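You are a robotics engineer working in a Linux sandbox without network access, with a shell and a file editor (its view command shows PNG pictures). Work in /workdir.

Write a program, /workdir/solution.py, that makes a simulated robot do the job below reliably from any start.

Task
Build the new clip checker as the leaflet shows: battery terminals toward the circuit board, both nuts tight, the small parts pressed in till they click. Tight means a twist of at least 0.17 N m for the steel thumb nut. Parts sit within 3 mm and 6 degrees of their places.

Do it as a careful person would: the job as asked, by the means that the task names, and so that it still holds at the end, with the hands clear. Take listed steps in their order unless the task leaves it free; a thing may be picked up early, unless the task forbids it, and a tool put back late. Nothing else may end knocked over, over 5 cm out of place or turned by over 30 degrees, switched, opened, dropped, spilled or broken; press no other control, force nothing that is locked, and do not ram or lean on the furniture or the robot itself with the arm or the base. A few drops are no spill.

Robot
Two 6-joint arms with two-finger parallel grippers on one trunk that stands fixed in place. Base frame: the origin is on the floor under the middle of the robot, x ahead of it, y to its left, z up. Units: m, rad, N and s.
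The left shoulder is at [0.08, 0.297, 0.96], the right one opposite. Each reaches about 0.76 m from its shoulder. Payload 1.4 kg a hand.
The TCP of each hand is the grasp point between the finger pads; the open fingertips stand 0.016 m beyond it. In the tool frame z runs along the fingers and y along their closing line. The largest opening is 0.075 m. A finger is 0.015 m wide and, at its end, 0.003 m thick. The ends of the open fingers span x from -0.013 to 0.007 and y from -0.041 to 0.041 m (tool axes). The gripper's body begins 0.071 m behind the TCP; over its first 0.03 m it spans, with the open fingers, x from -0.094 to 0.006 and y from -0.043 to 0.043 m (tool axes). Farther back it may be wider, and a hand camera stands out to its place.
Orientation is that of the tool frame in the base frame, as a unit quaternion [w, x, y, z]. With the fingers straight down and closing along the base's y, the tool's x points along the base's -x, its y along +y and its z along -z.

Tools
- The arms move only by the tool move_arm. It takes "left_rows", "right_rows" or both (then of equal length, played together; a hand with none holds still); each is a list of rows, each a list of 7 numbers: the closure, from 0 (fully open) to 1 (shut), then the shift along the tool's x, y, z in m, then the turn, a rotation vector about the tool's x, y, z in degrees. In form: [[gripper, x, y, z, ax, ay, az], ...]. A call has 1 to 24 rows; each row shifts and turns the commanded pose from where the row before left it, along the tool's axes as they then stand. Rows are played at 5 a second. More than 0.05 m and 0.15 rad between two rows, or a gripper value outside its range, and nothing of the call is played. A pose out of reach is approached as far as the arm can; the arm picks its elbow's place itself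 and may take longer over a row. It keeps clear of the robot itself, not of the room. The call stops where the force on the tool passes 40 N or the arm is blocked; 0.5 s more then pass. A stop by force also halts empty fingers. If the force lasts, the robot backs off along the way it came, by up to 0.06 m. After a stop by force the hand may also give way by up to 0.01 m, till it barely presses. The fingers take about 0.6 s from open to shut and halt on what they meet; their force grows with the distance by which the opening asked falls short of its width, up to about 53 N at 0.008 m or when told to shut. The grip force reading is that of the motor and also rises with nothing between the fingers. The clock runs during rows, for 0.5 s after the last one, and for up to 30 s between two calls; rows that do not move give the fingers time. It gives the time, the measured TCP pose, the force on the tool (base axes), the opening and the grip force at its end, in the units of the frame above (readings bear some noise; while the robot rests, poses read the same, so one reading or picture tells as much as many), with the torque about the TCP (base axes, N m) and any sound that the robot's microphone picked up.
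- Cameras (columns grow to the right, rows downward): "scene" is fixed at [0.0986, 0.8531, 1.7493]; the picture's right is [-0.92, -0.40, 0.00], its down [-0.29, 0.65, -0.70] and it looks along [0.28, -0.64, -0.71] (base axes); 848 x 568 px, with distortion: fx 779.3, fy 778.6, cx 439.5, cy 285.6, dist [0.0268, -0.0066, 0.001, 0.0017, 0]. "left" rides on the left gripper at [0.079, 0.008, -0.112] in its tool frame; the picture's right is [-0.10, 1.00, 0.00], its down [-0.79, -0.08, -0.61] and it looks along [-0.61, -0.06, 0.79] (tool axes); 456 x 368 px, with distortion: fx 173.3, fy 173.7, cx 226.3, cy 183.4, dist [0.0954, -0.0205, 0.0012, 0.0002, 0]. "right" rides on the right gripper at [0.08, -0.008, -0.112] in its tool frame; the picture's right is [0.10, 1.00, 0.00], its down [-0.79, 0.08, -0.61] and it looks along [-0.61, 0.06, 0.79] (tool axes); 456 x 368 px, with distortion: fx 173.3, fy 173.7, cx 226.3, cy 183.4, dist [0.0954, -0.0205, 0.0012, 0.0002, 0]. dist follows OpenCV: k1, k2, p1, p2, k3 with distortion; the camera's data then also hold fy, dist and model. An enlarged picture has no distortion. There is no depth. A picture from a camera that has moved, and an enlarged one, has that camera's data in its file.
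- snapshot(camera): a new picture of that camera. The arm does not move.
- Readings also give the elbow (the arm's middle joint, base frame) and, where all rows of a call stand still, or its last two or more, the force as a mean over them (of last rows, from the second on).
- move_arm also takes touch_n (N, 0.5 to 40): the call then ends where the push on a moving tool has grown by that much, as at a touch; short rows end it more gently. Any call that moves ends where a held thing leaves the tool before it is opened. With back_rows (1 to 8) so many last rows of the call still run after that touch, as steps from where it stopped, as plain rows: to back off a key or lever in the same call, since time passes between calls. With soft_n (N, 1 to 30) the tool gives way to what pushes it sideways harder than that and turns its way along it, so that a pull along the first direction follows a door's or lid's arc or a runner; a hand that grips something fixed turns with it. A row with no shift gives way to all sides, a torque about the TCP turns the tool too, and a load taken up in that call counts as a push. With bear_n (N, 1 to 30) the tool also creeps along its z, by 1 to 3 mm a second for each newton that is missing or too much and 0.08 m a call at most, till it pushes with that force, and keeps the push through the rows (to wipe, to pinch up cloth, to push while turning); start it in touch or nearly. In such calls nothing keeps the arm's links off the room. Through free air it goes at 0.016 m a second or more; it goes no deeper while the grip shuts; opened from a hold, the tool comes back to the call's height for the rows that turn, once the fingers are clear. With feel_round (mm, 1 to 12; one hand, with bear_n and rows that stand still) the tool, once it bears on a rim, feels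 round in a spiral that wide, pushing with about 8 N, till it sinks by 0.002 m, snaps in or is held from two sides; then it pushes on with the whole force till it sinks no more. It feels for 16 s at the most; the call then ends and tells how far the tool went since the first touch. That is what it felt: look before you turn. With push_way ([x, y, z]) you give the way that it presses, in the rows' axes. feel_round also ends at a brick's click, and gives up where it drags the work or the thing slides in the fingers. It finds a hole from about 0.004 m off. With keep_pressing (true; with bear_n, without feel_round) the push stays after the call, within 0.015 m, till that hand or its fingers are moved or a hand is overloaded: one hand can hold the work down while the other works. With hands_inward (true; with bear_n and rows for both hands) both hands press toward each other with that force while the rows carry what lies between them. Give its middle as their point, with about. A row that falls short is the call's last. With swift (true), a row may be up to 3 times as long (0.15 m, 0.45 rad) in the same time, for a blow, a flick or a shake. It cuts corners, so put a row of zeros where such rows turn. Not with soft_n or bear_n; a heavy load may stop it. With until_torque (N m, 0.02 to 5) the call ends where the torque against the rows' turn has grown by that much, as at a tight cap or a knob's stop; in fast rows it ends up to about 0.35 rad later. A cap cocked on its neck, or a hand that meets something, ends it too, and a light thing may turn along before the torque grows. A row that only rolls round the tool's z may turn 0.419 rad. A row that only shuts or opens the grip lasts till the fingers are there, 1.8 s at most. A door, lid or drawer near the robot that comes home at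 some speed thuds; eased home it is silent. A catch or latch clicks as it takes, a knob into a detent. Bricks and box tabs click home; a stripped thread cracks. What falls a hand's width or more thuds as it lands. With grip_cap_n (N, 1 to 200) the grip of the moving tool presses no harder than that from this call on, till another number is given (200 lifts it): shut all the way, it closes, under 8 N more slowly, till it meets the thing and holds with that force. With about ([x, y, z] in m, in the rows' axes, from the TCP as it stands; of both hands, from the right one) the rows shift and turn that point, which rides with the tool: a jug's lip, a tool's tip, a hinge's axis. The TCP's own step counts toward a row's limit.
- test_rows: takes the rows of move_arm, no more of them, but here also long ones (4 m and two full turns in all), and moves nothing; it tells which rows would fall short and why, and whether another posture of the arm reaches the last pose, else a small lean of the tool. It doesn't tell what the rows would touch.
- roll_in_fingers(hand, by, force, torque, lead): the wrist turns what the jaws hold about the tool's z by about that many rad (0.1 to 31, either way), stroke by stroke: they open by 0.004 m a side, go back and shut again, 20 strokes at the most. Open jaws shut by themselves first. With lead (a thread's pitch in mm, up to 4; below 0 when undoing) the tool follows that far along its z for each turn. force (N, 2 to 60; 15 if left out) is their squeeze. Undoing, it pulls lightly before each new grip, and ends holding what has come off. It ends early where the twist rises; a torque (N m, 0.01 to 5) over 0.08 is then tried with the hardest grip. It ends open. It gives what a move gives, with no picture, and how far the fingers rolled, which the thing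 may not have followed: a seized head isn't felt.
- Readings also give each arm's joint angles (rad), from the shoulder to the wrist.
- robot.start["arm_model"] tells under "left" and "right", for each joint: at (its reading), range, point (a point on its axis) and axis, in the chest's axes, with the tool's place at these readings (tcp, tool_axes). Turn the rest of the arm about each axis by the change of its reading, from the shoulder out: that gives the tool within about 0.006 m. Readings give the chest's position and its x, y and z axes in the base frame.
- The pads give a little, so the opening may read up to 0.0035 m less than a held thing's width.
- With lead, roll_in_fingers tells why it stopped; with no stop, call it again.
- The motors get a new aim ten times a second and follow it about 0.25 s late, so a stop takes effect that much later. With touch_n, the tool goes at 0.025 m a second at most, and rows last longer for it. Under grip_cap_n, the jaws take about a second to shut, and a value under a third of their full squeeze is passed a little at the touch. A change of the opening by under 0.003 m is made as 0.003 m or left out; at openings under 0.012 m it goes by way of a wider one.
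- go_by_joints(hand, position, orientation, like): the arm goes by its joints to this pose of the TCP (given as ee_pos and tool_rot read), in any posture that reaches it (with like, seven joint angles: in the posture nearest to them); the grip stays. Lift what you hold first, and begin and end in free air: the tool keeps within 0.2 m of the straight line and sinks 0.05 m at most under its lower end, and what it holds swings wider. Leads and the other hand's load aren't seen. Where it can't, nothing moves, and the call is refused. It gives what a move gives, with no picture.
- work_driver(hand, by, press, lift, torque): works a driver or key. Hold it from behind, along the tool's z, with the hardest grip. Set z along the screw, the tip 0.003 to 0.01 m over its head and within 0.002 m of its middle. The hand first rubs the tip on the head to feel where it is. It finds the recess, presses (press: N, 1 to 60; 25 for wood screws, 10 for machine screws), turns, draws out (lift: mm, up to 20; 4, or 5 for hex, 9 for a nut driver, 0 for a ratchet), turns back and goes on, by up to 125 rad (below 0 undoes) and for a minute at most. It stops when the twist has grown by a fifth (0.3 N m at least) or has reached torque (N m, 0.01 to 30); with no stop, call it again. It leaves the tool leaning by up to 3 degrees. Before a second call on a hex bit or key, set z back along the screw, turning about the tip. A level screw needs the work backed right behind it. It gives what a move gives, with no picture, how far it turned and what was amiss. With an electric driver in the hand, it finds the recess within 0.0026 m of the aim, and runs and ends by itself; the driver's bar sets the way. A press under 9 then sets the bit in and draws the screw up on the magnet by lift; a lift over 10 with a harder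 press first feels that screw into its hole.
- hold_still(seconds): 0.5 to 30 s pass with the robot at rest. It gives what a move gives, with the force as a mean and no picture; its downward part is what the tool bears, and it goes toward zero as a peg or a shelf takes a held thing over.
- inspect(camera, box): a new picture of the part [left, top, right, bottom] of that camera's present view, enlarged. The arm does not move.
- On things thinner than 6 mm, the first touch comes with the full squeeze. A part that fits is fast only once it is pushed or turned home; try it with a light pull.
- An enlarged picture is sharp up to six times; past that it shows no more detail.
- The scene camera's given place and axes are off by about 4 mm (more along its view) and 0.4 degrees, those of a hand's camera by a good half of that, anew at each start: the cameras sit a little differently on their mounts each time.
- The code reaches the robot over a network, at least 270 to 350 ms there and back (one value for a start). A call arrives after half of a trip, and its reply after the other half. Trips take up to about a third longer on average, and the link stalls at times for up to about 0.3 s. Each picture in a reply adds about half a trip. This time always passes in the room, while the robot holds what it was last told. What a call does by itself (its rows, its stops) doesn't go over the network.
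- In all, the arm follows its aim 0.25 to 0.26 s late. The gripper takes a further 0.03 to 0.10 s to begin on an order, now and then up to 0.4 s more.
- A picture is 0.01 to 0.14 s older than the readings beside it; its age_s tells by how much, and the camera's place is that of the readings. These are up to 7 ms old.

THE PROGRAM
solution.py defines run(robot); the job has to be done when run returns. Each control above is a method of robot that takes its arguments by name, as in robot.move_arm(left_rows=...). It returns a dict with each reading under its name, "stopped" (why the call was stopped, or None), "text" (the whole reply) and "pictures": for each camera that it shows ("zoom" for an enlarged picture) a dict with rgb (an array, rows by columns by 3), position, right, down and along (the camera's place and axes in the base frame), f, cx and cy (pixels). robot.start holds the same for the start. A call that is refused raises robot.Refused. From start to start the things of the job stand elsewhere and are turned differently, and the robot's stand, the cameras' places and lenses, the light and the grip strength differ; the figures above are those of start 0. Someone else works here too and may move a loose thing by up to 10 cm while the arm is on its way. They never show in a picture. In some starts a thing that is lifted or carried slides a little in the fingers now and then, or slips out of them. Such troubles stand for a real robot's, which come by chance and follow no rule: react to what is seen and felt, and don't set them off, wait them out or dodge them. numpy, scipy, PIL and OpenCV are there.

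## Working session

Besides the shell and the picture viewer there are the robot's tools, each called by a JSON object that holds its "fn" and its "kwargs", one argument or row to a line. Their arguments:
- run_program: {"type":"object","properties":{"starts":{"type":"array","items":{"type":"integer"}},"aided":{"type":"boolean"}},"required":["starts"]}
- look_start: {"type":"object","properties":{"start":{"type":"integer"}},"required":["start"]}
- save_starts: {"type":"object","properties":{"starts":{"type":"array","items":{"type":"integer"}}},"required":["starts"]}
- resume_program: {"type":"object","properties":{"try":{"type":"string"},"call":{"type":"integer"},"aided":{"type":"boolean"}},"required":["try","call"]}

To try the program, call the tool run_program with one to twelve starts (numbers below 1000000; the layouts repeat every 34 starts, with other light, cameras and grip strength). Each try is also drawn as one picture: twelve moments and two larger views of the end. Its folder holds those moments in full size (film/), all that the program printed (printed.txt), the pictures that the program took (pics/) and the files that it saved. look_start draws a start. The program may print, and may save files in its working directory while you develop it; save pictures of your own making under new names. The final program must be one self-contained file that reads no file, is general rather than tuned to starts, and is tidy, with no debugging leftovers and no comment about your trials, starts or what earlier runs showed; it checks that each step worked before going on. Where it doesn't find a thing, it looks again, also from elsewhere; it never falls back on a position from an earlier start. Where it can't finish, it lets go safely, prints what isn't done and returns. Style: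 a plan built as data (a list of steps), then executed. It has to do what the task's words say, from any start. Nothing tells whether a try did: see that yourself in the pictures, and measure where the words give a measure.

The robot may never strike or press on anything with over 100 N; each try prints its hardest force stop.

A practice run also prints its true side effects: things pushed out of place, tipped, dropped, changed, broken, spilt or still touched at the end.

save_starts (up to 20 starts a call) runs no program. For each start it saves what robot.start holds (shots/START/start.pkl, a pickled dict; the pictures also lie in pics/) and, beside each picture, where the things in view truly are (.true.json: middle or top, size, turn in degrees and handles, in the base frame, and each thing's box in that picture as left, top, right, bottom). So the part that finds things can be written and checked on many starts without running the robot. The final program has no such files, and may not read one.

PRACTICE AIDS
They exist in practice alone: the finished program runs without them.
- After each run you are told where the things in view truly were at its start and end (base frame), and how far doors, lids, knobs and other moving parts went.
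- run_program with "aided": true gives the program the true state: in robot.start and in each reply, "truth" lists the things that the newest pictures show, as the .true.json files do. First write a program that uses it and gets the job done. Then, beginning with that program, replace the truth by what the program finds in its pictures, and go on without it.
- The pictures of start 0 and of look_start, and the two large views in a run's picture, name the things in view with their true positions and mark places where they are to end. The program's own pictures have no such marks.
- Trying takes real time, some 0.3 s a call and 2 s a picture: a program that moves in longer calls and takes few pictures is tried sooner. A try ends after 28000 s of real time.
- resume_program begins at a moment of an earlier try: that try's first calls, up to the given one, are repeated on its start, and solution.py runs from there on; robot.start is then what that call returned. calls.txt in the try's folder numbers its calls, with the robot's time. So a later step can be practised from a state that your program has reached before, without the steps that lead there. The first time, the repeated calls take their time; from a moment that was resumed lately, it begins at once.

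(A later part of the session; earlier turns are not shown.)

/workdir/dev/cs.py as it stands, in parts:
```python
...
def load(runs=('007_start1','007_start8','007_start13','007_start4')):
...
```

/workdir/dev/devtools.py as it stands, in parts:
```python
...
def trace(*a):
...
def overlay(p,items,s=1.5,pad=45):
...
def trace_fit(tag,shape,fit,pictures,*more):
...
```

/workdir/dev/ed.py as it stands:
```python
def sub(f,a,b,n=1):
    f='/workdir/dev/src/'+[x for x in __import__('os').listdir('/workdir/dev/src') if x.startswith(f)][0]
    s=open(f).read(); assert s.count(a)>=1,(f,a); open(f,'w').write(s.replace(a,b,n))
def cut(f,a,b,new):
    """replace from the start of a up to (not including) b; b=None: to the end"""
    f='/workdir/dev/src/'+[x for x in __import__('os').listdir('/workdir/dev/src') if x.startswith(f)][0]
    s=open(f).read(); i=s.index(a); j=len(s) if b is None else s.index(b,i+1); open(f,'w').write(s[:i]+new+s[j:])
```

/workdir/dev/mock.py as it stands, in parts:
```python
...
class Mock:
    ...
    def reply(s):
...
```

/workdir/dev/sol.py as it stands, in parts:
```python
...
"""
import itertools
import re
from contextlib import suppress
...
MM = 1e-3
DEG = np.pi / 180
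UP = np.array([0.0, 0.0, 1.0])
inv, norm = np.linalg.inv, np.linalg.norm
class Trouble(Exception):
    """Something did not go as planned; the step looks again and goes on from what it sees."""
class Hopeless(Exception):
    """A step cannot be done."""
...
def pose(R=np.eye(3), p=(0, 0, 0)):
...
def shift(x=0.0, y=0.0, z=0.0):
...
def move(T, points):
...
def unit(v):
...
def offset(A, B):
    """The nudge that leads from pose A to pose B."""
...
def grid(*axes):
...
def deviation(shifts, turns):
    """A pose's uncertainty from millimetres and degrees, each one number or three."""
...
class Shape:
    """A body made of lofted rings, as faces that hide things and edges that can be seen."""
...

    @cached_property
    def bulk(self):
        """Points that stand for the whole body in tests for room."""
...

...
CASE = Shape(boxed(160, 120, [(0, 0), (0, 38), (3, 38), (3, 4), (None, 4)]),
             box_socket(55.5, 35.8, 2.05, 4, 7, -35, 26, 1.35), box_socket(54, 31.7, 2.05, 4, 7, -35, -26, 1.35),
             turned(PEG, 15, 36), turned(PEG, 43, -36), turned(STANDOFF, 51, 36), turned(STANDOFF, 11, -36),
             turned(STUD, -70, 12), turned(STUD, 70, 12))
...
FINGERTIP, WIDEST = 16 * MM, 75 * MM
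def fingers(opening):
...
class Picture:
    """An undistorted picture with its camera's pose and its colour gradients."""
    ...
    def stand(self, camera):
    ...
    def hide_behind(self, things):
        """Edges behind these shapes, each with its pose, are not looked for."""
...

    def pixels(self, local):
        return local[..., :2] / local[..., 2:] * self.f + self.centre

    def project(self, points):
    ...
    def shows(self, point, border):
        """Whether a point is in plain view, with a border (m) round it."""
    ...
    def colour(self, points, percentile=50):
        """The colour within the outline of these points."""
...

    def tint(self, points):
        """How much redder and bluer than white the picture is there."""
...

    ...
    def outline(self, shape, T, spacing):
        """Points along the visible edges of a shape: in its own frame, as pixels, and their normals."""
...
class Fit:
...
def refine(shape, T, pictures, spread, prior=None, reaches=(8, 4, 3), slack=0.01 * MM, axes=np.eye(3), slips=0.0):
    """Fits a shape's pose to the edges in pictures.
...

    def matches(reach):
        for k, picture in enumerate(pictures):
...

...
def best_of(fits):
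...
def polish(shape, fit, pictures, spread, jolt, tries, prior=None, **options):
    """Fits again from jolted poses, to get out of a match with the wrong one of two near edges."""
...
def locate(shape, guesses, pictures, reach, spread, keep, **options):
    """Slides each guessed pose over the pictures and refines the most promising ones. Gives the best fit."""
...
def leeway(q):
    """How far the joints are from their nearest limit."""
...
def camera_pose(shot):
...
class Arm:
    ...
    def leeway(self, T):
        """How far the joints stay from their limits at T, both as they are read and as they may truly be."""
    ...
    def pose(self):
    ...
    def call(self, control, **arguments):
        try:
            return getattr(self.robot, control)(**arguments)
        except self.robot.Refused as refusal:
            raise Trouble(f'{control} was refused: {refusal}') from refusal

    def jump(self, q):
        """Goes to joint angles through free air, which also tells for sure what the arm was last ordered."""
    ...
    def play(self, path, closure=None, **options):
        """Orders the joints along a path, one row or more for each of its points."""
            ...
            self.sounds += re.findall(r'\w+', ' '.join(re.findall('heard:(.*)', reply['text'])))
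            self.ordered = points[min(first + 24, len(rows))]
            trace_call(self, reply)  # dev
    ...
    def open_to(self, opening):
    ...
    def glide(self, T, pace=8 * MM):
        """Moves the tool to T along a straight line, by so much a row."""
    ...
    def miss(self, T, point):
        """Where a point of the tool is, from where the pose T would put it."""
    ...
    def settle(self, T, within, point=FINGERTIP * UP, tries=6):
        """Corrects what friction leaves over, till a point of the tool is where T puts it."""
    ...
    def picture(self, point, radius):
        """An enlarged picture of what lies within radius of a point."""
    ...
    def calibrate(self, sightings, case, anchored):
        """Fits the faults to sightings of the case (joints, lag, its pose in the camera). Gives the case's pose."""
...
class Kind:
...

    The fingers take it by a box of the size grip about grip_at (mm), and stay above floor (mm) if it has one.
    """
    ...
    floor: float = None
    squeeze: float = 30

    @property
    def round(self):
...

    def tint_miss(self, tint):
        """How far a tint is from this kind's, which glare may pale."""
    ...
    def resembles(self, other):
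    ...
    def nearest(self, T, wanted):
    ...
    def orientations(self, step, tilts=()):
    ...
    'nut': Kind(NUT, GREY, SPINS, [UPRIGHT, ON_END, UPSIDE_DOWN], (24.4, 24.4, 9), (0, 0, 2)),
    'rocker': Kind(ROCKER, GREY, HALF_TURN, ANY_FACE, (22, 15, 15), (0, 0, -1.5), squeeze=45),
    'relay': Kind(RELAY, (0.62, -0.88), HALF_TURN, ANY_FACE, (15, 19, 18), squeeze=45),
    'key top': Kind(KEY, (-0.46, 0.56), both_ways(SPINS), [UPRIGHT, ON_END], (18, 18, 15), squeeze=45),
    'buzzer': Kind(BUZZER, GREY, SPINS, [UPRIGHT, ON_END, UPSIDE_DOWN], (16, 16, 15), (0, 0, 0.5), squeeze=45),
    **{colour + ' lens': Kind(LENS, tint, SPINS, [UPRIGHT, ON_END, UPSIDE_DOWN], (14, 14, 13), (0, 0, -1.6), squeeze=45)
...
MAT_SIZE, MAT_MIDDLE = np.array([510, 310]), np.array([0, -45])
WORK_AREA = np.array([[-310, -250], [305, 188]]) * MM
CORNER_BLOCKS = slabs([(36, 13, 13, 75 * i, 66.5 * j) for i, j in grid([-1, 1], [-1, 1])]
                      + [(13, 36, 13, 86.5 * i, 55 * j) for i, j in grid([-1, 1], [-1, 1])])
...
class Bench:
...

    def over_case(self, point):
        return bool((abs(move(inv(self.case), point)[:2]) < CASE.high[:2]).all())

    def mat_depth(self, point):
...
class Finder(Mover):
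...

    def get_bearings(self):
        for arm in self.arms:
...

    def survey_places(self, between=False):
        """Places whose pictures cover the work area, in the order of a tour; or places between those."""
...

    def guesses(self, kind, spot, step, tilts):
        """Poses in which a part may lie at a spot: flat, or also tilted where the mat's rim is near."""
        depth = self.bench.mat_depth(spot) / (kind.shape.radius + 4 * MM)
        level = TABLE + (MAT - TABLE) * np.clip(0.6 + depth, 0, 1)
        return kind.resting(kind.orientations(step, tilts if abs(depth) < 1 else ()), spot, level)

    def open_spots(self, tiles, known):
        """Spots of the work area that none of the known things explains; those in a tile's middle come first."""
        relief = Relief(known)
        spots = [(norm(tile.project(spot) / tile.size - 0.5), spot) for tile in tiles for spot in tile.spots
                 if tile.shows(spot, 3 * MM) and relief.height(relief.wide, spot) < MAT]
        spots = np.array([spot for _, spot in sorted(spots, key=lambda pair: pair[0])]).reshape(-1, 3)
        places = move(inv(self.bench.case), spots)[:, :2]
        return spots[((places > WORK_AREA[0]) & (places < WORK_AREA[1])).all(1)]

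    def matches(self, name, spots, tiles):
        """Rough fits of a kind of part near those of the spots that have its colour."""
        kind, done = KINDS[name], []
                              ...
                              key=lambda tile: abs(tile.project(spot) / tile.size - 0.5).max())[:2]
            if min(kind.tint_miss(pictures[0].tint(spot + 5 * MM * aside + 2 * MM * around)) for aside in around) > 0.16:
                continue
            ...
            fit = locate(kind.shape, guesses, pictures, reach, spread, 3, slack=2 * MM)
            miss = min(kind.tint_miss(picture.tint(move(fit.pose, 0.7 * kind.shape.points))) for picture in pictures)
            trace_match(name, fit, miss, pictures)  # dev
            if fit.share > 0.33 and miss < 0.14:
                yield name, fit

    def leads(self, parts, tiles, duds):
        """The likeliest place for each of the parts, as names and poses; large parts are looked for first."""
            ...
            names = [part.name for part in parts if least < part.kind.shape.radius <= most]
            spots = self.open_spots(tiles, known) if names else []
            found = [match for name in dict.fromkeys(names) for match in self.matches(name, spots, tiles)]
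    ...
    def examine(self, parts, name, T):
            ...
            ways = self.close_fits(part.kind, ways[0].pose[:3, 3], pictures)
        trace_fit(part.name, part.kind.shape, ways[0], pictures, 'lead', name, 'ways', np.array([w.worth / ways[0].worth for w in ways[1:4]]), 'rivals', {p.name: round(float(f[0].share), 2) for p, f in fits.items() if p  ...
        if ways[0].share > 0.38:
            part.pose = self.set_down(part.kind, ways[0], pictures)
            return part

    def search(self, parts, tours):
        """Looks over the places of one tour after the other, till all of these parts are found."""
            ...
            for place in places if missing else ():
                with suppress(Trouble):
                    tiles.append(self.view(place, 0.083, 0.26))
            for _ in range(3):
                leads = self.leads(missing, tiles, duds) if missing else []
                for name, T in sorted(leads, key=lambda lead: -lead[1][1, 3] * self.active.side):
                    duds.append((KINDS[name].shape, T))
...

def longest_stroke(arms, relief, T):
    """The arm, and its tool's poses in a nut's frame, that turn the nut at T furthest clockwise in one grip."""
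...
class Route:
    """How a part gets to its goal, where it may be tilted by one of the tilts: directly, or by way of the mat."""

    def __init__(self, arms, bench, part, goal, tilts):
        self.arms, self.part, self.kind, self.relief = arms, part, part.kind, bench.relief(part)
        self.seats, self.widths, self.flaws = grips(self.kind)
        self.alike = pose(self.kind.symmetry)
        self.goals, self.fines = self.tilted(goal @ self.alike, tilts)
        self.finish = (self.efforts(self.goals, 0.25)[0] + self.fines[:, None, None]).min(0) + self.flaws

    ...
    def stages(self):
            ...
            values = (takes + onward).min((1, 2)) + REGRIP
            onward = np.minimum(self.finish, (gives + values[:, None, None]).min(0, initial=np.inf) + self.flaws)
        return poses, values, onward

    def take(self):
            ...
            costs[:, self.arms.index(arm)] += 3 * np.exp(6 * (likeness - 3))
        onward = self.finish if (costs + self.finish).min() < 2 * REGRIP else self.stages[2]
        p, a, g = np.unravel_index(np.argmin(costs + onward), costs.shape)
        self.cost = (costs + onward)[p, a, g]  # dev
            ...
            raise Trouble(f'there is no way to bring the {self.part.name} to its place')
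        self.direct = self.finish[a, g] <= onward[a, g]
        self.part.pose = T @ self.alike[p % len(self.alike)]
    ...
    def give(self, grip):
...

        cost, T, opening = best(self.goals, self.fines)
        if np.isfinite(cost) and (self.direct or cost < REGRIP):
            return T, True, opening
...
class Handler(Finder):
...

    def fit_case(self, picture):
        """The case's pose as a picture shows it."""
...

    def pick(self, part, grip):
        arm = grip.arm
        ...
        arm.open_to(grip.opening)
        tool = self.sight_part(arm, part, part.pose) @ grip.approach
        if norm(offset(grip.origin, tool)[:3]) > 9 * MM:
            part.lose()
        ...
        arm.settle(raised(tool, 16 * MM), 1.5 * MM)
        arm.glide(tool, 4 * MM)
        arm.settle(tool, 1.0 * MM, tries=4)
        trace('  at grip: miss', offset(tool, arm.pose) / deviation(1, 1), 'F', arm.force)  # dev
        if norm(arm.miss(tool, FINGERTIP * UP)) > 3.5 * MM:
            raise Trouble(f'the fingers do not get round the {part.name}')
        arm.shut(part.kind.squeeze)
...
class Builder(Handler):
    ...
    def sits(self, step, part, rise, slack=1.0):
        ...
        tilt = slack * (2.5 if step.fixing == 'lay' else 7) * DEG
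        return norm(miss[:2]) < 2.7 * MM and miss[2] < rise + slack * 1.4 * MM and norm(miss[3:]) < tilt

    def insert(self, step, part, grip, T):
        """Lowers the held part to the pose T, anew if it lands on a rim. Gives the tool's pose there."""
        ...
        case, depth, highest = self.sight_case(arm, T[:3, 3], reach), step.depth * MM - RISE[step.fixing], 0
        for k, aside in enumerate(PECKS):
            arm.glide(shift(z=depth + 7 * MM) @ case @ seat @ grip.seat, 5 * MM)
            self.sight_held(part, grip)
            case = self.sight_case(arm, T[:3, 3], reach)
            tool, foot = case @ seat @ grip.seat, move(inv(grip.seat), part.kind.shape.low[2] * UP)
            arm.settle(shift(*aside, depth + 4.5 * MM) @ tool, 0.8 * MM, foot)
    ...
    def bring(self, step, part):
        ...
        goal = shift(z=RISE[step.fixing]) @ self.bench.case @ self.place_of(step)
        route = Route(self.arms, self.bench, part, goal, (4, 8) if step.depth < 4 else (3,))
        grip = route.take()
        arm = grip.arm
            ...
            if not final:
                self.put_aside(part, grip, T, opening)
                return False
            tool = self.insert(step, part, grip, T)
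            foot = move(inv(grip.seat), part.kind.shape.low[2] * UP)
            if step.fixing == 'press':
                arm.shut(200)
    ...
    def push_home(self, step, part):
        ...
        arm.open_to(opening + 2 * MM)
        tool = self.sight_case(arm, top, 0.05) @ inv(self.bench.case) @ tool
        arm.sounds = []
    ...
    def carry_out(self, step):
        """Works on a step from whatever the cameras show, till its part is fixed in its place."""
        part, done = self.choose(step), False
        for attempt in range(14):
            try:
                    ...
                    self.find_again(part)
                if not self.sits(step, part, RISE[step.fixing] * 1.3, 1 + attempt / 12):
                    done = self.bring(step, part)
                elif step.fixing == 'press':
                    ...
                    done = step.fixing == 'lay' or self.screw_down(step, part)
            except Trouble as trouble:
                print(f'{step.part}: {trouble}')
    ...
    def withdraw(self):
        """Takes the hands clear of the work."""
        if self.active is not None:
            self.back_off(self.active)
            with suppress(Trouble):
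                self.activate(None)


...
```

View /workdir/dev/v.png

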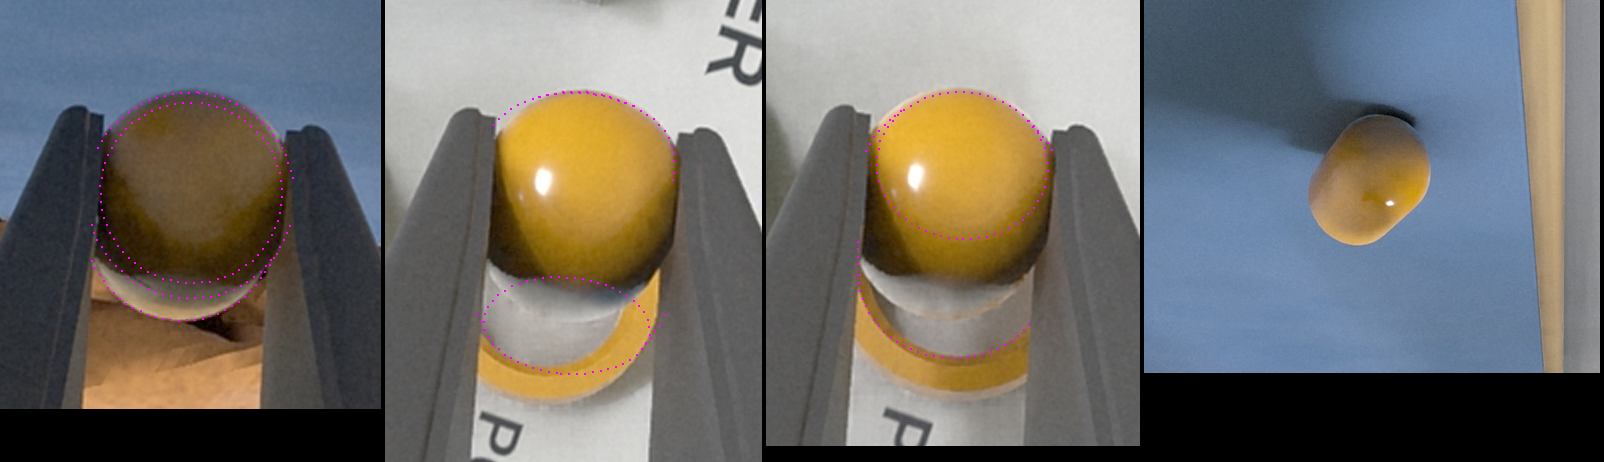

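```bash
cd /workdir/dev; cat > /tmp/e2.py <<'E'
import sys; sys.path.insert(0,'/workdir/dev')
from ed import *
sub('a_',"import itertools\n","import copy\nimport itertools\n")
sub('c_',"    def pixels(self, local):",'''    def without(self, shape, T):
        """This picture with the edges of a known shape wiped out."""
        other, keep = copy.copy(self), np.ones(self.rgb.shape, np.float32)
        col, row = self.outline(shape, T, 1)[1].round().astype(int).T
        keep[row, col] = 0
        keep = cv2.blur(cv2.erode(keep, np.ones((5, 5))), (3, 3))
        other.gx, other.gy, other.maps = self.gx * keep, self.gy * keep, {}
        return other

    def pixels(self, local):''')
sub('e_','''    def over_case(self, point):
        return bool((abs(move(inv(self.case), point)[:2]) < CASE.high[:2]).all())
''','''    def over_case(self, point, border=0.0):
        return bool((abs(move(inv(self.case), point)[:2]) < CASE.high[:2] + border).all())

    def within(self, area, points):
        places = move(inv(self.case), points)[..., :2]
        return ((places > area[0]) & (places < area[1])).all(-1)
''')
sub('e_',"WORK_AREA = np.array([[-310, -250], [305, 188]]) * MM\n","WORK_AREA, WIDER_AREA = np.array([[[-310, -250], [305, 188]], [[-390, -258], [385, 215]]]) * MM\n")

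# ---- finding
cut('g_',"    def get_bearings(self):","    def survey_places(",'''    def share_out_offsets(self):
        """Weighs where each arm and the scene camera put the case, so that the arms know their true reach."""
        bench, shot = self.bench, self.robot.start['pictures']['scene']
        lens = np.array([[shot['f'], 0, shot['cx']], [0, shot['f'], shot['cy']], [0, 0, 1]])
        rgb = cv2.resize(cv2.undistort(shot['rgb'], lens, np.array(shot['dist'])), None, fx=2, fy=2,
                         interpolation=cv2.INTER_CUBIC)
        pictures = [Picture(rgb, 2 * shot['f'], 2 * lens[:2, 2] + 0.5, camera_pose(shot), np.full(3, 128.0))]
        spread = deviation((20, 20, 0.01), (0.5, 0.5, 1))
        fit = polish(CASE, locate(CASE, [bench.case], pictures, 0.06, spread, 1), pictures, spread,
                     deviation((2, 2, 0), 0.3), 6)
        weight = 2.5 * (fit.share > 0.3)
        error = (weight * (fit.pose - bench.case)[:2, 3] - sum(arm.faults[18:20] for arm in self.arms)) / (2 + weight)
        bench.case = shift(*error) @ bench.case
        for arm in self.arms:
            arm.faults[18:20] += error
        trace('shared out', fit.share, error * 1e3, 'case', bench.case[:3, 3] * 1e3)  # dev

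    def get_bearings(self):
        for arm in self.arms:
            arm.jump(self.waiting_joints(arm))
            arm.open_to(WIDEST)
        self.bench.case = self.find_case(self.arms[0])
        for arm in self.arms:
            self.calibrate(arm, anchored=arm is not self.arms[0])
        self.share_out_offsets()

    def fit_case(self, picture):
        """The case's pose as a picture shows it, or None."""
        shape, case, spread = self.bench.assembly, self.bench.case, deviation(4, 0.6)
        guesses = shift(z=np.arange(-8, 9, 4) * MM) @ case
        fit = best_of([refine(shape, case, [picture], spread),
                       locate(shape, guesses, [picture], 14 * MM, spread, 3, prior=case)])
        fit = polish(shape, fit, [picture], spread, deviation(0.8, 0.25), 4, case)
        trace_fit('case', shape, fit, [picture], 'moved', offset(case, fit.pose) / deviation(1, 1))  # dev
        return fit.pose if fit.share > 0.3 and fit.length > 250 else None

    def align(self, picture, part):
        """Corrects the camera of a picture just taken by where it shows the case. Tells whether it could."""
        bench, hand, tool = self.bench, fingers(self.active.opening), self.active.pose
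        picture.hide_behind(bench.things()[1:] + [(hand, tool)])
        case = self.fit_case(picture)
        if case is not None:
            picture.stand(bench.case @ inv(case) @ picture.camera)
            picture.hide_behind(bench.things(part) + [(hand, bench.case @ inv(case) @ tool)])
        return case is not None

''')
cut('g_',"    def guesses(self","    def matches(",'''    def guesses(self, kind, spot, step, tilts):
        """Poses in which a part may lie at a spot: flat, or also tilted on the case and at the mat's rim."""
        if self.bench.over_case(spot):
            return np.concatenate([pose(kind.orientations(step, tilts), spot + z * MM * UP) for z in (-4, 3)])
        depth = self.bench.mat_depth(spot) / (kind.shape.radius + 4 * MM)
        level = TABLE + (MAT - TABLE) * np.clip(0.6 + depth, 0, 1)
        return kind.resting(kind.orientations(step, tilts if abs(depth) < 1 else ()), spot, level)

    def open_spots(self, tiles, known, area):
        """Spots of an area that none of the known things explains; those in a tile's middle come first."""
        relief = Relief(known)
        spots = [(norm(tile.project(spot) / tile.size - 0.5), spot) for tile in tiles for spot in tile.spots
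                 if tile.shows(spot, 3 * MM) and relief.height(relief.wide, spot) < MAT]
        spots = np.array([spot for _, spot in sorted(spots, key=lambda pair: pair[0])]).reshape(-1, 3)
        return spots[self.bench.within(area, spots)]

''')
sub('g_',"def leads(self, parts, tiles, duds):","def leads(self, parts, tiles, duds, area):")
sub('g_',"self.open_spots(tiles, known) if","self.open_spots(tiles, known, area) if")
sub('g_',"np.array([w.worth / ways[0].worth for w in ways[1:4]])","np.array([w.worth for w in ways[:4]])")
sub('g_',"        if ways[0].share > 0.38:\n","        if ways[0].share > (0.38 if self.bench.within(WORK_AREA, ways[0].pose[:3, 3]) else 0.48):\n")
cut('g_',"    def search(self",None,'''    def search(self, parts, tours, area):
        """Looks over the places of one tour after the other, till all of these parts are found."""
        missing, duds, tiles = list(parts), [], []
        for part in parts:
            part.lose()
        for places in filter(len, tours):
            for place in places if missing else ():
                with suppress(Trouble):
                    tiles.append(self.view(place, 0.083, 0.26))
            for _ in range(2):
                leads = self.leads(missing, tiles, duds, area) if missing else []
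                for name, T in sorted(leads, key=lambda lead: -lead[1][1, 3] * self.active.side):
                    duds.append((KINDS[name].shape, T))
                    if any(part.kind.resembles(KINDS[name]) for part in missing):
                        with suppress(Trouble):
                            found = self.examine(missing, name, T)
                            missing = [part for part in missing if part is not found]
                            for part in missing:
                                if found is None and part.name == name and part.last is None:
                                    part.last = T[:3, 3]
        trace('missing', [part.name for part in missing])  # dev

    def search_missing(self):
        """Looks for the missing parts where they were last seen, round there, and then everywhere."""
        missing, places = [part for part in self.bench.parts if part.pose is None], self.survey_places()
        lasts = np.array([np.r_[part.last[:2], MAT] for part in missing if part.last is not None]).reshape(-1, 3)
        ring = (lasts[:, None] + 0.06 * np.array([(1, 1, 0), (1, -1, 0), (-1, -1, 0), (-1, 1, 0)])).reshape(-1, 3)
        near = (norm(places[:, None] - lasts, axis=2) < 0.16).any(1)
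        tours = [lasts, ring, places[near], places[~near], self.survey_places(between=True)]
        self.search(missing, tours, WIDER_AREA)

    def survey(self):
        self.search(self.bench.parts, [self.survey_places()], WORK_AREA)
        self.search_missing()

    def aligned_views(self, part, T):
        """Two pictures of a part at a pose in the case, from different sides, each aligned on the case."""
        arm, border, taken, aligned = self.active, 32 * MM, [], []
        part.pose = T
        while len(aligned) < 2 and len(taken) < 4:
            if not taken and norm((arm.pose - T)[:3, 3]) < 0.08:
                taken.append(arm.picture(T[:3, 3], part.kind.shape.radius + border))
            else:
                self.close_view(part.kind, T, taken, border, part)
            aligned += taken[-1:] * self.align(taken[-1], part)
        if not aligned:
            part.lose()
            raise Trouble('the case does not show where it was')
        return aligned

    def stray_fit(self, part, pictures):
        """The best fit of a part that may lie in any way near its pose in the case."""
        bare = [picture.without(self.bench.assembly, self.bench.case) for picture in pictures]
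        fit = self.close_fits(part.kind, part.pose[:3, 3], bare)[0]
        trace_fit('stray ' + part.name, part.kind.shape, fit, pictures)  # dev
        return fit

    def measure(self, part, expected):
        """Finds how a part lies that was put into the case."""
        shape, pictures = part.kind.shape, self.aligned_views(part, expected)
        options = dict(spread=deviation(2, 3), slack=0.2 * MM, prior=expected)
        fit = polish(shape, refine(shape, expected, pictures, **options), pictures, tries=8,
                     jolt=deviation(1, 0.04 / shape.radius), **options)
        trace_fit('measure ' + part.name, shape, fit, pictures, 'off', offset(inv(self.bench.case) @ expected, inv(self.bench.case) @ part.kind.nearest(fit.pose, expected)) / deviation(1, 1))  # dev
        if fit.share < 0.44:
            fit = max(fit, self.stray_fit(part, pictures), key=lambda fit: fit.share)
        part.pose = fit.pose
        if fit.share < 0.36:
            part.lose()
            raise Trouble(f'the {part.name} does not show where it was put')

    def search_case(self, part):
        """Looks for a part that has fallen into the case or onto it."""
        bench, relief, tiles = self.bench, self.bench.relief(), []
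        for place in move(bench.case, np.array([(-40, -28, 25), (40, -28, 25), (40, 28, 25), (-40, 28, 25)]) * MM):
            with suppress(Trouble):
                tile = self.view(place, 0.07, 0.22)
                if self.align(tile, part):
                    tiles.append(tile.without(bench.assembly, bench.case))
        spots = move(bench.case, grid(np.arange(-72, 73, 12), np.arange(-54, 55, 12), [0]) * MM)
        spots[:, 2] = relief.height(relief.near, spots) + 8 * MM
        spots = [spot for spot in spots if any(tile.shows(spot, 3 * MM) for tile in tiles)]
        for _, lead in sorted(self.matches(part.name, spots, tiles), key=lambda match: -match[1].worth)[:3]:
            with suppress(Trouble):
                fit = self.stray_fit(part, self.aligned_views(part, lead.pose))
                if fit.share > 0.38:
                    part.pose = fit.pose
                    return
            part.pose = None

    def find_again(self, part):
        """Looks for a lost part on the table and in the case, and at last for all parts anew."""
        searches = [self.search_missing, lambda: self.search_case(part)]
        if part.last is not None and self.bench.over_case(part.last, 15 * MM):
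            searches.reverse()
        for search in searches + [self.survey]:
            if part.pose is None:
                search()
        if part.pose is None:
            raise Hopeless(f'the {part.name} is nowhere to be seen')
''')

# ---- handling
cut('i_',"    def fit_case(self","    def pick(",'''    def sight_case(self, arm, point, radius, otherwise):
        """The case's pose as this arm sees it round a point of it; otherwise, if it does not show."""
        case = self.fit_case(self.picture(arm, point, radius, self.bench.things()[1:]))
        return otherwise if case is None else case

''')
sub('i_','''        tool = self.sight_part(arm, part, part.pose) @ grip.approach
''','''        if self.bench.over_case(part.pose[:3, 3]):
            case = self.sight_case(arm, part.pose[:3, 3], part.kind.shape.radius + 0.04, self.bench.case)
            tool = case @ inv(self.bench.case) @ grip.origin
        else:
            tool = self.sight_part(arm, part, part.pose) @ grip.approach
''')
sub('i_','''        arm.glide(tool, 4 * MM)
        arm.settle(tool, 1.0 * MM, tries=4)
''','''        arm.glide(raised(tool, 2.5 * MM), 4 * MM)
        arm.settle(tool, 0.9 * MM, tries=5)
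''')
sub('i_',"        if norm(arm.miss(tool, FINGERTIP * UP)) > 3.5 * MM:\n","        if arm.miss(tool, FINGERTIP * UP)[2] > 3.5 * MM:\n")
sub('i_','''        with suppress(Trouble):
            if arm.holding:
                self.travel(''','''        with suppress(Trouble):
            arm.play([arm.ordered] * 6)
        with suppress(Trouble):
            if arm.holding:
                self.travel(''')

# ---- building
cut('j_',"    def insert(self","        for k, aside in enumerate(PECKS)",'''    def sight_case_past(self, part, grip, T, radius):
        """The case's pose as seen while the part hovers over the pose T, or beside it if it hides the case."""
        arm = grip.arm
        self.hover(part, grip, T)
        case = self.sight_case(arm, T[:3, 3], radius, None)
        for aside in (0.06, -0.06):
            there = shift(*unit((T @ grip.seat)[:3, 1] * (1, 1, 0)) * aside) @ T
            if case is None and arm.leeway(shift(z=HOVER) @ there @ grip.seat) > 0.03:
                self.hover(part, grip, there)
                case = self.sight_case(arm, T[:3, 3], radius, None)
                self.hover(part, grip, T)
        if case is None:
            raise Trouble('the case does not show where it was')
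        return case

    def insert(self, step, part, grip, T):
        """Lowers the held part to the pose T, anew if it lands on a rim. Gives the tool's pose there."""
        arm, seat, reach = grip.arm, inv(self.bench.case) @ T, 0.04 + 0.7 * part.kind.shape.radius
        case, depth, highest = self.sight_case_past(part, grip, T, reach), step.depth * MM - RISE[step.fixing], 0
''')
sub('j_',"            case = self.sight_case(arm, T[:3, 3], reach)\n","            case = self.sight_case(arm, T[:3, 3], reach, case)\n")
sub('j_',"self.sight_case(arm, top, 0.05) @","self.sight_case(arm, top, 0.05, self.bench.case) @")
sub('j_','''        part, done = self.choose(step), False
        for attempt in range(14):''','''        part, done, slack = self.choose(step), False, 1.0
        for _ in range(16):''')
sub('j_','''RISE[step.fixing] * 1.3, 1 + attempt / 12):
''','''RISE[step.fixing] * 1.3, slack):
                    slack = min(slack + 0.35 * self.bench.over_case(part.pose[:3, 3]), 2)
''')
cut('j_','        if self.active is not None:',None,'''        if self.active is not None:
            with suppress(Trouble, Hopeless):
                self.back_off(self.active)
                self.activate(None)
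''')
# ---- planner
sub('h_',"def longest_stroke(",'''def slant_fine(tools):
    """The cost of fitting a part with the fingers aslant, which gives less room and less control."""
    return 2 * (np.arccos(np.clip(-tools[..., 2, 2], -1, 1)) / (30 * DEG)) ** 2


def longest_stroke(''')
sub('h_',"self.finish = (self.efforts(self.goals, 0.25)[0] + self.fines[:, None, None]).min(0) + self.flaws",
 "fines = self.fines[:, None] + slant_fine(self.goals[:, None, :3, :3] @ self.seats[:, :3, :3])\n        self.finish = (self.efforts(self.goals, 0.25)[0] + fines[:, None]).min(0) + self.flaws")
sub('h_',"best(self.goals, self.fines)","best(self.goals, self.fines + slant_fine(self.goals @ grip.seat))")
E
python3 /tmp/e2.py && python3 build.py lib
cat > t39.py <<'E'
"""offline: stray fits / case search on saved pictures"""
from sv import *
from devtools import overlay
class Off(Builder):
    def __init__(s,S):
        s.bench=Bench([Part(n,T) for n,T in S['parts']]); b=s.bench; b.case=S['case']; b.assembly=Shape(*S['lofts']); b.seats=S['seats']
    def get(s,run,n,part):
        p=seen(run,n)
        class A: opening=p.opening; pose=p.tool
        s.active=A; print('aligned',s.align(p,part)); return p
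ims=[]
for st,k,ns in ((1,13,(250,251)),(10,9,None)):
    run=f'/workdir/runs/028_start{st}'; F=Off(pickle.load(open(f'{run}/state/{k}.pkl','rb'))); step=PLAN[k]; part=F.choose(step)
    if ns is None:
        import re; ns=eval([l for l in open(run+'/log.txt') if 'measure rocker' in l][-1].split('pics ')[1].split(' share')[0]); print(ns)
    part.pose=F.bench.case@F.place_of(step); ps=[F.get(run,n,part) for n in ns]; t=time.time(); f=F.stray_fit(part,ps); print(f.share,f.length,f.pose[:3,3],time.time()-t)
    ims+=[overlay(p,[(part.kind.shape,f.pose)],s=1.5,pad=80) for p in ps]
    part.pose=None; b=F.bench; relief=b.relief(); tiles=[p.without(b.assembly,b.case) for p in ps]
    spots = move(b.case, grid(np.arange(-72, 73, 12), np.arange(-54, 55, 12), [0]) * MM); spots[:, 2] = relief.height(relief.near, spots) + 8 * MM
    spots = [spot for spot in spots if any(tile.shows(spot, 3 * MM) for tile in tiles)]; t=time.time()
    for _,m in sorted(F.matches(part.name,spots,tiles),key=lambda m:-m[1].worth)[:4]: print('  match',round(m.share,2),round(m.worth),m.pose[:3,3]*1e3)
    print(len(spots),time.time()-t)
h=max(i.shape[0] for i in ims); cv2.imwrite('/workdir/dev/v.png',np.hstack([np.pad(i,((0,h-i.shape[0]),(0,4),(0,0))) for i in ims])[...,::-1])
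E
python3 t39.py
```

```text
2008 lines
aligned True
aligned True
0.2890052142048253 81.61596821564275 [0.48 0.01 0.8 ] 1.8580613136291504
47 2.6387784481048584
[207, 208]
aligned True
aligned True
0.20254100861130978 167.48743815593747 [0.38 0.02 0.8 ] 4.650599479675293
  match 0.39 36 [452.01  13.57 801.61]
  match 0.42 30 [449.82   2.44 801.99]
  match 0.35 30 [448.12   2.35 803.3 ]
  match 0.33 30 [447.51  16.04 803.16]
129 40.59591770172119
```

View /workdir/dev/v.png

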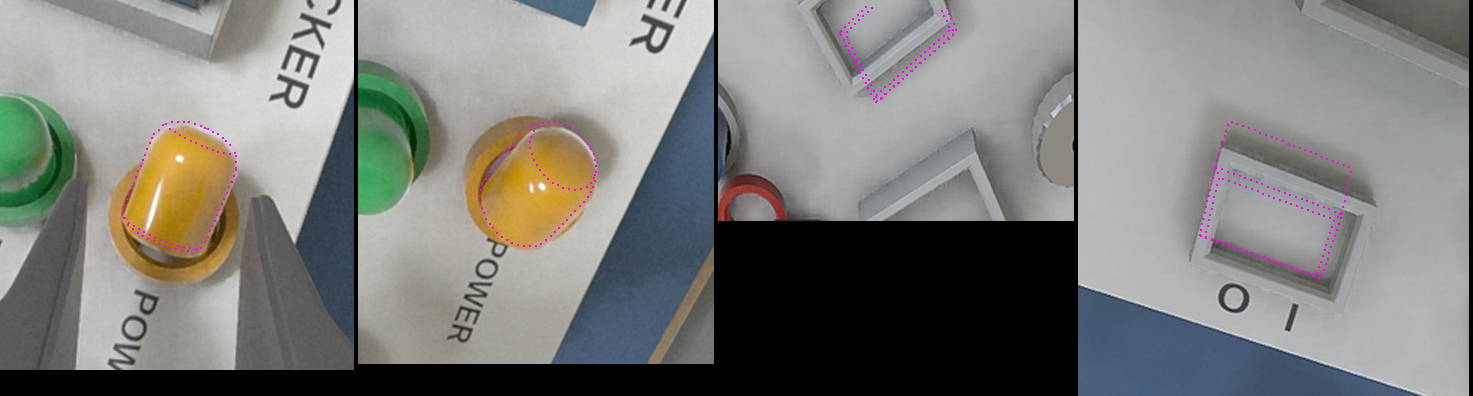

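```bash
cd /workdir/dev; cat > t40.py <<'E'
from sv import *
import re,collections
D=collections.defaultdict(list)
for run in glob.glob('/workdir/runs/028_start*'):
    for l in open(run+'/log.txt'):
        m=re.search(r'fit\d+ (?:sight |measure |held )?(battery|rocker|buzzer|nut|ballast) pics (\[.*?\]) share (\S+) len \d+ at \[(.*?)\]',l)
        if m and float(m[3])>0.42:
            c=np.array(m[4].split(),float)*MM
            for n in eval(m[2]):
                d=pickle.load(open(f'{run}/seen/{n}.pkl','rb')); p=Picture.__new__(Picture); p.rgb,p.f,p.centre,p.white=d['rgb'],d['f'],d['centre'],d['white']; p.stand(d['camera'])
                D[m[1]].append(p.colour(c+grid([-4,4],[-4,4],[-4,4])*MM).mean()/p.white.mean())
for k,v in D.items(): print(k,len(v),np.percentile(v,[0,10,50,90,97,100]).round(2))
E
python3 t40.py
```

```text
nut 198 [0.19 0.27 0.42 0.83 1.25 1.77]
ballast 52 [0.32 0.53 0.88 1.2  1.53 1.89]
buzzer 46 [0.17 0.21 0.4  0.56 0.62 0.74]
rocker 40 [0.07 0.2  0.36 0.57 0.6  0.65]
battery 67 [0.06 0.18 0.3  0.55 0.88 0.91]
```

```bash
cd /workdir/dev; grep -h ' measure ' ../runs/028_start{1,4,10,13,17}/log.txt | sed -e 's/^\[[^]]*\] fit[0-9]* measure //' -e 's/pics \[[^]]*\] //' -e 's/len.*off//' | tr -s ' ' | sort | cut -c1-90
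```

```text
ballast share 0.44 [ 0.76 -0.6 -0.08 -1.1 0.03 0.08]
ballast share 0.45 [-0.19 -0.63 0.22 0.55 -1.68 -0.2 ]
ballast share 0.48 [ 0.99 -0.88 0.5 0. -0.64 -0.18]
ballast share 0.52 [ 0.2 -0.8 0.52 -0.21 -3.05 0.32]
ballast share 0.54 [ 0.35 -0.88 0.13 0.52 -0.27 0.08]
battery share 0.47 [ 0.08 -0.81 -0.78 0.06 0.88 -0.12]
battery share 0.50 [ 0.49 -1.08 -1.22 3.57 0.26 -0.01]
battery share 0.50 [ 0.66 -0.87 -0.34 -1.51 1.18 0.79]
battery share 0.55 [-0.47 -0.6 -0.66 0.05 0.68 -0.01]
battery share 0.56 [ 0.99 -0.59 0.62 -0.38 0.29 0.06]
battery share 0.59 [ 1.65 -1.04 -0.34 -1.36 0.74 0.31]
battery share 0.61 [ 0.13 -1.03 -0.97 4.07 0.25 -0.29]
circuit board share 0.37 [ 0.1 0.52 -0.19 0.18 0.05 0.27]
circuit board share 0.48 [-0.55 0.65 0.01 0.17 0.54 -0.03]
circuit board share 0.52 [-0.73 -0.5 -0.43 -0.31 0.41 -0.07]
circuit board share 0.54 [-0.72 -0.39 -0.19 -0.02 -0.01 -0.05]
nest share 0.63 [ 0.14 -0.26 -0.52 -1.07 0.7 -0.18]
nut share 0.48 [0.77 0.12 0.5 1. 0.18 0. ]
nut share 0.52 [-0.6 -0.79 0.54 0.56 -0.44 -0. ]
nut share 0.53 [-0.86 0.01 0.53 0.72 -0.18 0. ]
nut share 0.54 [-0.41 -0.6 0.32 1.09 -0.38 -0. ]
nut share 0.55 [-0.93 -0.06 1.25 0.84 0.22 -0. ]
nut share 0.57 [ 0.73 0.14 -0. 0.59 0.08 -0. ]
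nut share 0.57 [-0.56 -0.73 0.7 0.46 0.23 0. ]
nut share 0.60 [-0.47 0.97 0.17 -0.27 1.33 0. ]
nut share 0.61 [ 0.82 -0.12 0.57 0.7 -0.39 -0. ]
nut share 0.64 [ 0.61 0.78 1.05 0.26 0.26 -0. ]
nut share 0.64 [-0.57 -0.26 0.53 0.57 -0.68 -0. ]
nut share 0.66 [-0.76 0.41 0.72 0.02 -0.24 -0. ]
orange [-0.54 -1.15 -2.2 5.69 -3.24 -0. ]
panel share 0.54 [ 0.99 0.55 1.45 -0.01 -0.13 -0.37]
panel share 0.60 [ 0.48 -0.03 -2.17 -0.38 0.42 0.01]
panel share 0.61 [-0.36 -0.09 0.92 -0.26 -0.8 0. ]
relay share 0.67 [ 0.17 0.44 0.24 -0.33 -0.36 0.76]
relay share 0.69 [-0.22 -0.46 -0.03 -0.1 -0.17 0.71]
relay share 0.74 [-0.04 -0.02 -0.18 -0.06 0.06 0.27]
rocker share 0.28 [-1.21 0.57 -4.34 3.28 -1.37 -0.01]
rocker share 0.47 [ 0.2 0.36 -0.49 -0.99 0.35 -0.45]
```

```bash
cd /workdir/dev; cat > /tmp/e3.py <<'E'
import sys; sys.path.insert(0,'/workdir/dev')
from ed import *
cut('c_',"    def tint(self, points):","    @cached_property\n    def spots","")
cut('e_',"    def tint_miss(self","    @cached_property\n    def look_alikes",'''    def colour_miss(self, picture, points):
        """How far the colour at some points of a picture is from this kind's, which glare may pale."""
        colour = picture.colour(points)
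        level = np.log((colour + 10) / (picture.white + 10))
        miss = norm(level[::2] - level[1] - np.linspace(0.45, 1.05, 13)[:, None] * self.tint, axis=1).min()
        return miss + max(colour.mean() / picture.white.mean() - self.lightest, 0)

    def has_colour(self, pictures, T):
        return any(self.colour_miss(picture, move(T, 0.7 * self.shape.points)) < 0.14 for picture in pictures)

''')
sub('e_',"    squeeze: float = 30\n","    squeeze: float = 30\n    lightest: float = np.inf\n")
sub('e_',"""    The fingers take it by a box""","""    The tint tells how much redder and bluer than white it is, and lightest how light it may be beside white.
    The fingers take it by a box""")
sub('e_',"(22, 15, 15), (0, 0, -1.5), squeeze=45)","(22, 15, 15), (0, 0, -1.5), squeeze=45, lightest=0.6)")
sub('e_',"(16, 16, 15), (0, 0, 0.5), squeeze=45)","(16, 16, 15), (0, 0, 0.5), squeeze=45,\n                   lightest=0.62)")
sub('g_',"def matches(self, name, spots, tiles):","def matches(self, name, spots, tiles, least=0.33):")
sub('g_',"if min(kind.tint_miss(pictures[0].tint(spot + 5 * MM * aside + 2 * MM * around)) for aside in around) > 0.16:","if min(kind.colour_miss(pictures[0], spot + (5 * aside + 2 * around) * MM) for aside in around) > 0.16:")
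cut('g_',"            miss = min(kind.tint_miss","                yield name, fit","            if fit.share > least and kind.has_colour(pictures, fit.pose):\n")
cut('g_',"    def stray_fit(self","    def measure(",'''    def stray_fit(self, part, pictures):
        """The fit of a part that may lie in any way near its pose in the case, or None if it does not show."""
        kind, bare = part.kind, [picture.without(self.bench.assembly, self.bench.case) for picture in pictures]
        fit = self.close_fits(kind, part.pose[:3, 3], bare)[0]
        trace_fit('stray ' + part.name, kind.shape, fit, pictures, 'colour', kind.has_colour(pictures, fit.pose))  # dev
        striking = kind.tint != GREY or kind.lightest < 1
        if fit.share > (0.25 if striking else 0.34) and kind.has_colour(pictures, fit.pose):
            return fit

''')
cut('g_',"        if fit.share < 0.44:","            part.lose()\n            raise Trouble(f'the {part.name} does not show where it was put')",'''        if fit.share < 0.44:
            stray = self.stray_fit(part, pictures)
            fit = (stray if stray and stray.share > fit.share else fit) if fit.share > 0.35 else stray
        if fit is None:
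''')
sub('g_',"""does not show where it was put')
""","""does not show where it was put')
        part.pose = fit.pose
""")
sub('g_',"sorted(self.matches(part.name, spots, tiles), key","sorted(self.matches(part.name, spots, tiles, 0.23), key")
sub('g_',"                if fit.share > 0.38:\n                    part.pose","                if fit is not None:\n                    part.pose")
# sounds in all replies
sub('d_','''            return getattr(self.robot, control)(**arguments)
        except self.robot.Refused as refusal:
            raise Trouble(f'{control} was refused: {refusal}') from refusal
''','''            reply = getattr(self.robot, control)(**arguments)
        except self.robot.Refused as refusal:
            raise Trouble(f'{control} was refused: {refusal}') from refusal
        self.sounds += re.findall(r'\\w+', ' '.join(re.findall('heard:(.*)', reply['text'])))
        return reply
''')
sub('d_',"""            self.sounds += re.findall(r'\\w+', ' '.join(re.findall('heard:(.*)', reply['text'])))
            self.ordered = points""","            self.ordered = points")
# by way of the mat
sub('h_','''    """How a part gets to its goal, where it may be tilted by one of the tilts: directly, or by way of the mat."""

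    def __init__(self, arms, bench, part, goal, tilts):
''','''    """How a part gets to its goal, where it may be tilted by one of the tilts: directly, or by way of the mat.

    toll is what going there directly costs on top.
    """

    def __init__(self, arms, bench, part, goal, tilts, toll):
        self.toll = toll
''')
sub('h_','''            onward = np.minimum(self.finish, (gives + values[:, None, None]).min(0, initial=np.inf) + self.flaws)
        return poses, values, onward
''','''            staged = (gives + values[:, None, None]).min(0, initial=np.inf) + self.flaws
            onward = np.minimum(self.finish, staged)
        return poses, values, staged
''')
sub('h_',"""        onward = self.finish if (costs + self.finish).min() < 2 * REGRIP else self.stages[2]
""","""        direct = self.finish + self.toll
        onward = direct if (costs + direct).min() < 2 * REGRIP else np.minimum(direct, self.stages[2])
""")
sub('h_',"self.direct = self.finish[a, g] <= onward[a, g]","self.direct = direct[a, g] <= onward[a, g]")
sub('h_',"(self.direct or cost < REGRIP)","(self.direct or cost + self.toll < REGRIP)")
sub('j_',"""        route = Route(self.arms, self.bench, part, goal, (4, 8) if step.depth < 4 else (3,))
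""","""        doubtful = step.fixing != 'lay' and self.bench.over_case(part.pose[:3, 3])
        route = Route(self.arms, self.bench, part, goal, (4, 8) if step.depth < 4 else (3,), 50 * doubtful)
""")
sub('j_',"""                self.put_aside(part, grip, T, opening)
                return False
            tool""","""                self.put_aside(part, grip, T, opening)
                if doubtful:
                    part.lose()
                return False
            tool""")
sub('j_',"return norm(miss[:2]) < 2.7 * MM and miss[2] < rise + slack * 1.4 * MM and norm(miss[3:]) < tilt","height = rise + slack * max(1.4, 0.18 * step.depth) * MM\n        return norm(miss[:2]) < 2.7 * MM and miss[2] < height and norm(miss[3:]) < tilt")
cut('j_',"        part, done, slack =","            except Trouble as trouble:",'''        part, done, slack, tries = self.choose(step), False, 1.0, 0
        for _ in range(18):
            try:
                if part.pose is None:
                    self.find_again(part)
                if tries > 2 or not self.sits(step, part, RISE[step.fixing] * 1.3, slack):
                    slack, tries = min(slack + 0.35 * self.bench.over_case(part.pose[:3, 3]), 2), 0
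                    done = self.bring(step, part)
                elif step.fixing == 'press':
                    tries += 1
                    done = self.push_home(step, part)
                else:
                    done = step.fixing == 'lay' or self.screw_down(step, part)
''')
E
python3 /tmp/e3.py && python3 build.py lib && sed -i 's/print(f.share,f.length,f.pose\[:3,3\],time.time()-t)/print(f and (f.share,f.length,f.pose[:3,3]),time.time()-t)/; s/    ims+=\[overlay/    if f: ims+=[overlay/; s/F.matches(part.name,spots,tiles)/F.matches(part.name,spots,tiles,0.23)/' t39.py && python3 t39.py; grep -n "fit[0-9]* \(case\|rocker\)\|missing" ../runs/028_start10/log.txt | tail -8 | cut -c1-150; ls ../runs/028_start10/seen | wc -l
```

```text
2025 lines
aligned True
aligned True
(np.float64(0.2890052142048253), np.float64(81.61596821564275), array([0.48, 0.01, 0.8 ])) 1.699366569519043
  match 0.25 5 [480.55   3.99 801.3 ]
  match 0.24 4 [481.45   4.1  798.09]
47 2.4771230220794678
[207, 208]
aligned True
aligned True
None 4.467320680618286
  match 0.39 27 [405.3  -37.43 805.09]
  match 0.39 27 [405.34 -37.46 805.15]
  match 0.39 27 [405.44 -37.49 804.58]
  match 0.38 27 [405.36 -37.39 805.08]
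129 11.720815181732178
517:[2564s c1166] fit158 case pics [205] share 0.00 len 0 at [408.  -21.5 749.7] tilt 0.0 moved [0. 0. 0. 0. 0. 0.]
519:[2571s c1169] fit159 case pics [206] share 0.60 len 2914 at [408.3 -19.2 750.1] tilt 0.2 moved [ 0.24  2.27  0.41 -0.1   0.2  -0.02]
529:[2601s c1189] fit160 case pics [207] share 0.58 len 2929 at [406.9 -21.6 750.4] tilt 0.3 moved [-1.15 -0.07  0.69 -0.21  0.16 -0.3 ]
530:[2610s c1192] fit161 case pics [208] share 0.59 len 1409 at [407.9 -21.4 750.7] tilt 0.4 moved [-0.1   0.12  1.   -0.29 -0.22 -0.42]
534:[2728s c1242] fit163 rocker pics [229, 230] share 0.00 len 0 at [305.3 223.8 750.9] tilt 0.0 lead rocker ways [nan nan nan] rivals {}
536:[2745s c1250] fit164 rocker pics [231, 232, 233] share 0.31 len 253 at [365.7 238.9 763.8] tilt 83.8 lead rocker ways [0.76 0.67 0.24] rivals {}
537:[2745s c1250] missing ['rocker']
548:[3063s c1378] missing ['rocker']
289
```

```bash
cd /workdir/dev; python3 - <<'E'
from ed import *
cut('g_',"        for _, lead in sorted(self.matches(part.name","            with suppress(Trouble):\n                fit = self.stray",'''        leads = [fit for _, fit in self.matches(part.name, spots, tiles, 0.23)]
        for _ in range(min(len(leads), 3)):
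            if not leads:
                break
            lead = best_of(leads)
            leads = [other for other in leads if norm((other.pose - lead.pose)[:2, 3]) > 10 * MM]
''')
sub('g_',"range(min(len(leads), 3))","range(3)")
E
python3 build.py lib; python3 - <<'E'
import sys; sys.path.insert(0,'/workdir/dev')
from sv import *
run='/workdir/runs/028_start10'; ims=[]
for n in (206,207):
    p=seen(run,n); im=(255*(p.rgb/255.)**0.7).astype(np.uint8).copy(); cv2.circle(im,p.project(np.array([.4053,-.0374,.805])).astype(int).tolist(),30,(255,0,255),1); ims.append(im)
cv2.imwrite('/workdir/dev/v.png',np.hstack(ims)[...,::-1])
E
```

```text
2030 lines
```

View /workdir/dev/v.png

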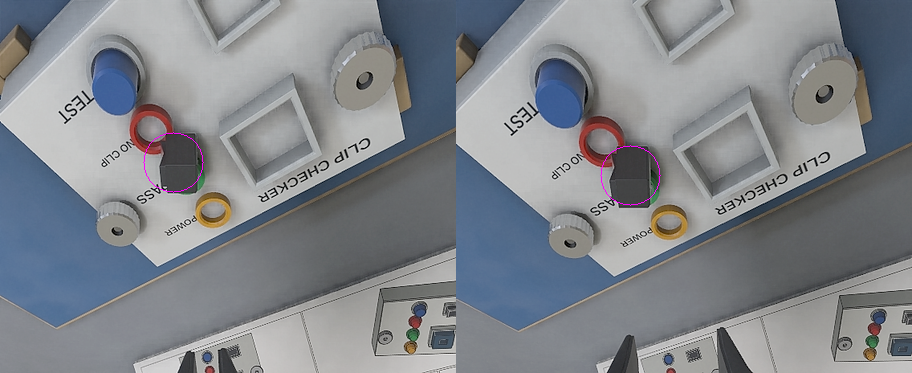

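```bash
cd /workdir/dev; cat m1.py | head -30; time python3 m2.py 1 10 2>&1 | tail -20
```

```text
import os,sys,time; os.makedirs('/tmp/m',exist_ok=True); os.chdir('/tmp/m'); sys.path.insert(0,'/workdir/dev')
from mock import Mock; import tr
from sol import *
def inspect(self,camera,box):
    d=dict(self.start['pictures'][camera]); C=self.T[camera]@self.mounts[camera]; d.update(position=C[:3,3],right=C[:3,0],down=C[:3,1],along=C[:3,2]); return dict(pictures=dict(zoom=d))
Mock.inspect=inspect
def setup(st):
    m=Mock(st); m.mounts={h:inv(m.T[h])@camera_pose(m.start['pictures'][h]) for h in m.T}; b=Bench([]); b.case=pose(rot(2,-np.pi/2),[*tr.case_xy(tr.things(st)),MAT]); return m,b
if __name__=='__main__':
  for st in (6,16,12):
    m,b=setup(st); F=Finder(m,b); t=time.time()
    for a in F.arms: a.jump(F.waiting_joints(a))
    for a in F.arms:
        for q in F.calibration_postures(a,11): F.travel(a,q)
    print(st,'cal rows',m.rows,time.time()-t); out=[]
    for p in F.survey_places()[::-1]:
        pic=F.view(p,0.083,0.26); out.append(F.active.name[0]+str(round(np.degrees(np.arccos(unit(pic.camera[:3,3]-p)[2])))))
    print(' '.join(out),m.rows,time.time()-t)
1 batter 136r 1s | ballas 166r 1s | circui 389r 4s | buzzer 152r 2s | relay 139r 0s | panel 166r 1s | nut 344r 2s | nut 408r 2s | key to 151r 1s | rocker 120r 0s | nest 143r 1s | red le 393r 12s | green  424r 12s | orange 372r 6s
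10 batter 142r 1s | ballas 159r 0s | circui 144r 0s | buzzer 163r 2s | relay 150r 0s | panel 168r 0s | nut 353r 2s | nut 701r 19s | key to 151r 1s | rocker 296r 16s | nest 124r 0s | red le 280r 7s | green  344r 6s | orange 470r 11s
real	1m52.182s
user	1m51.326s
sys	0m1.020s
```

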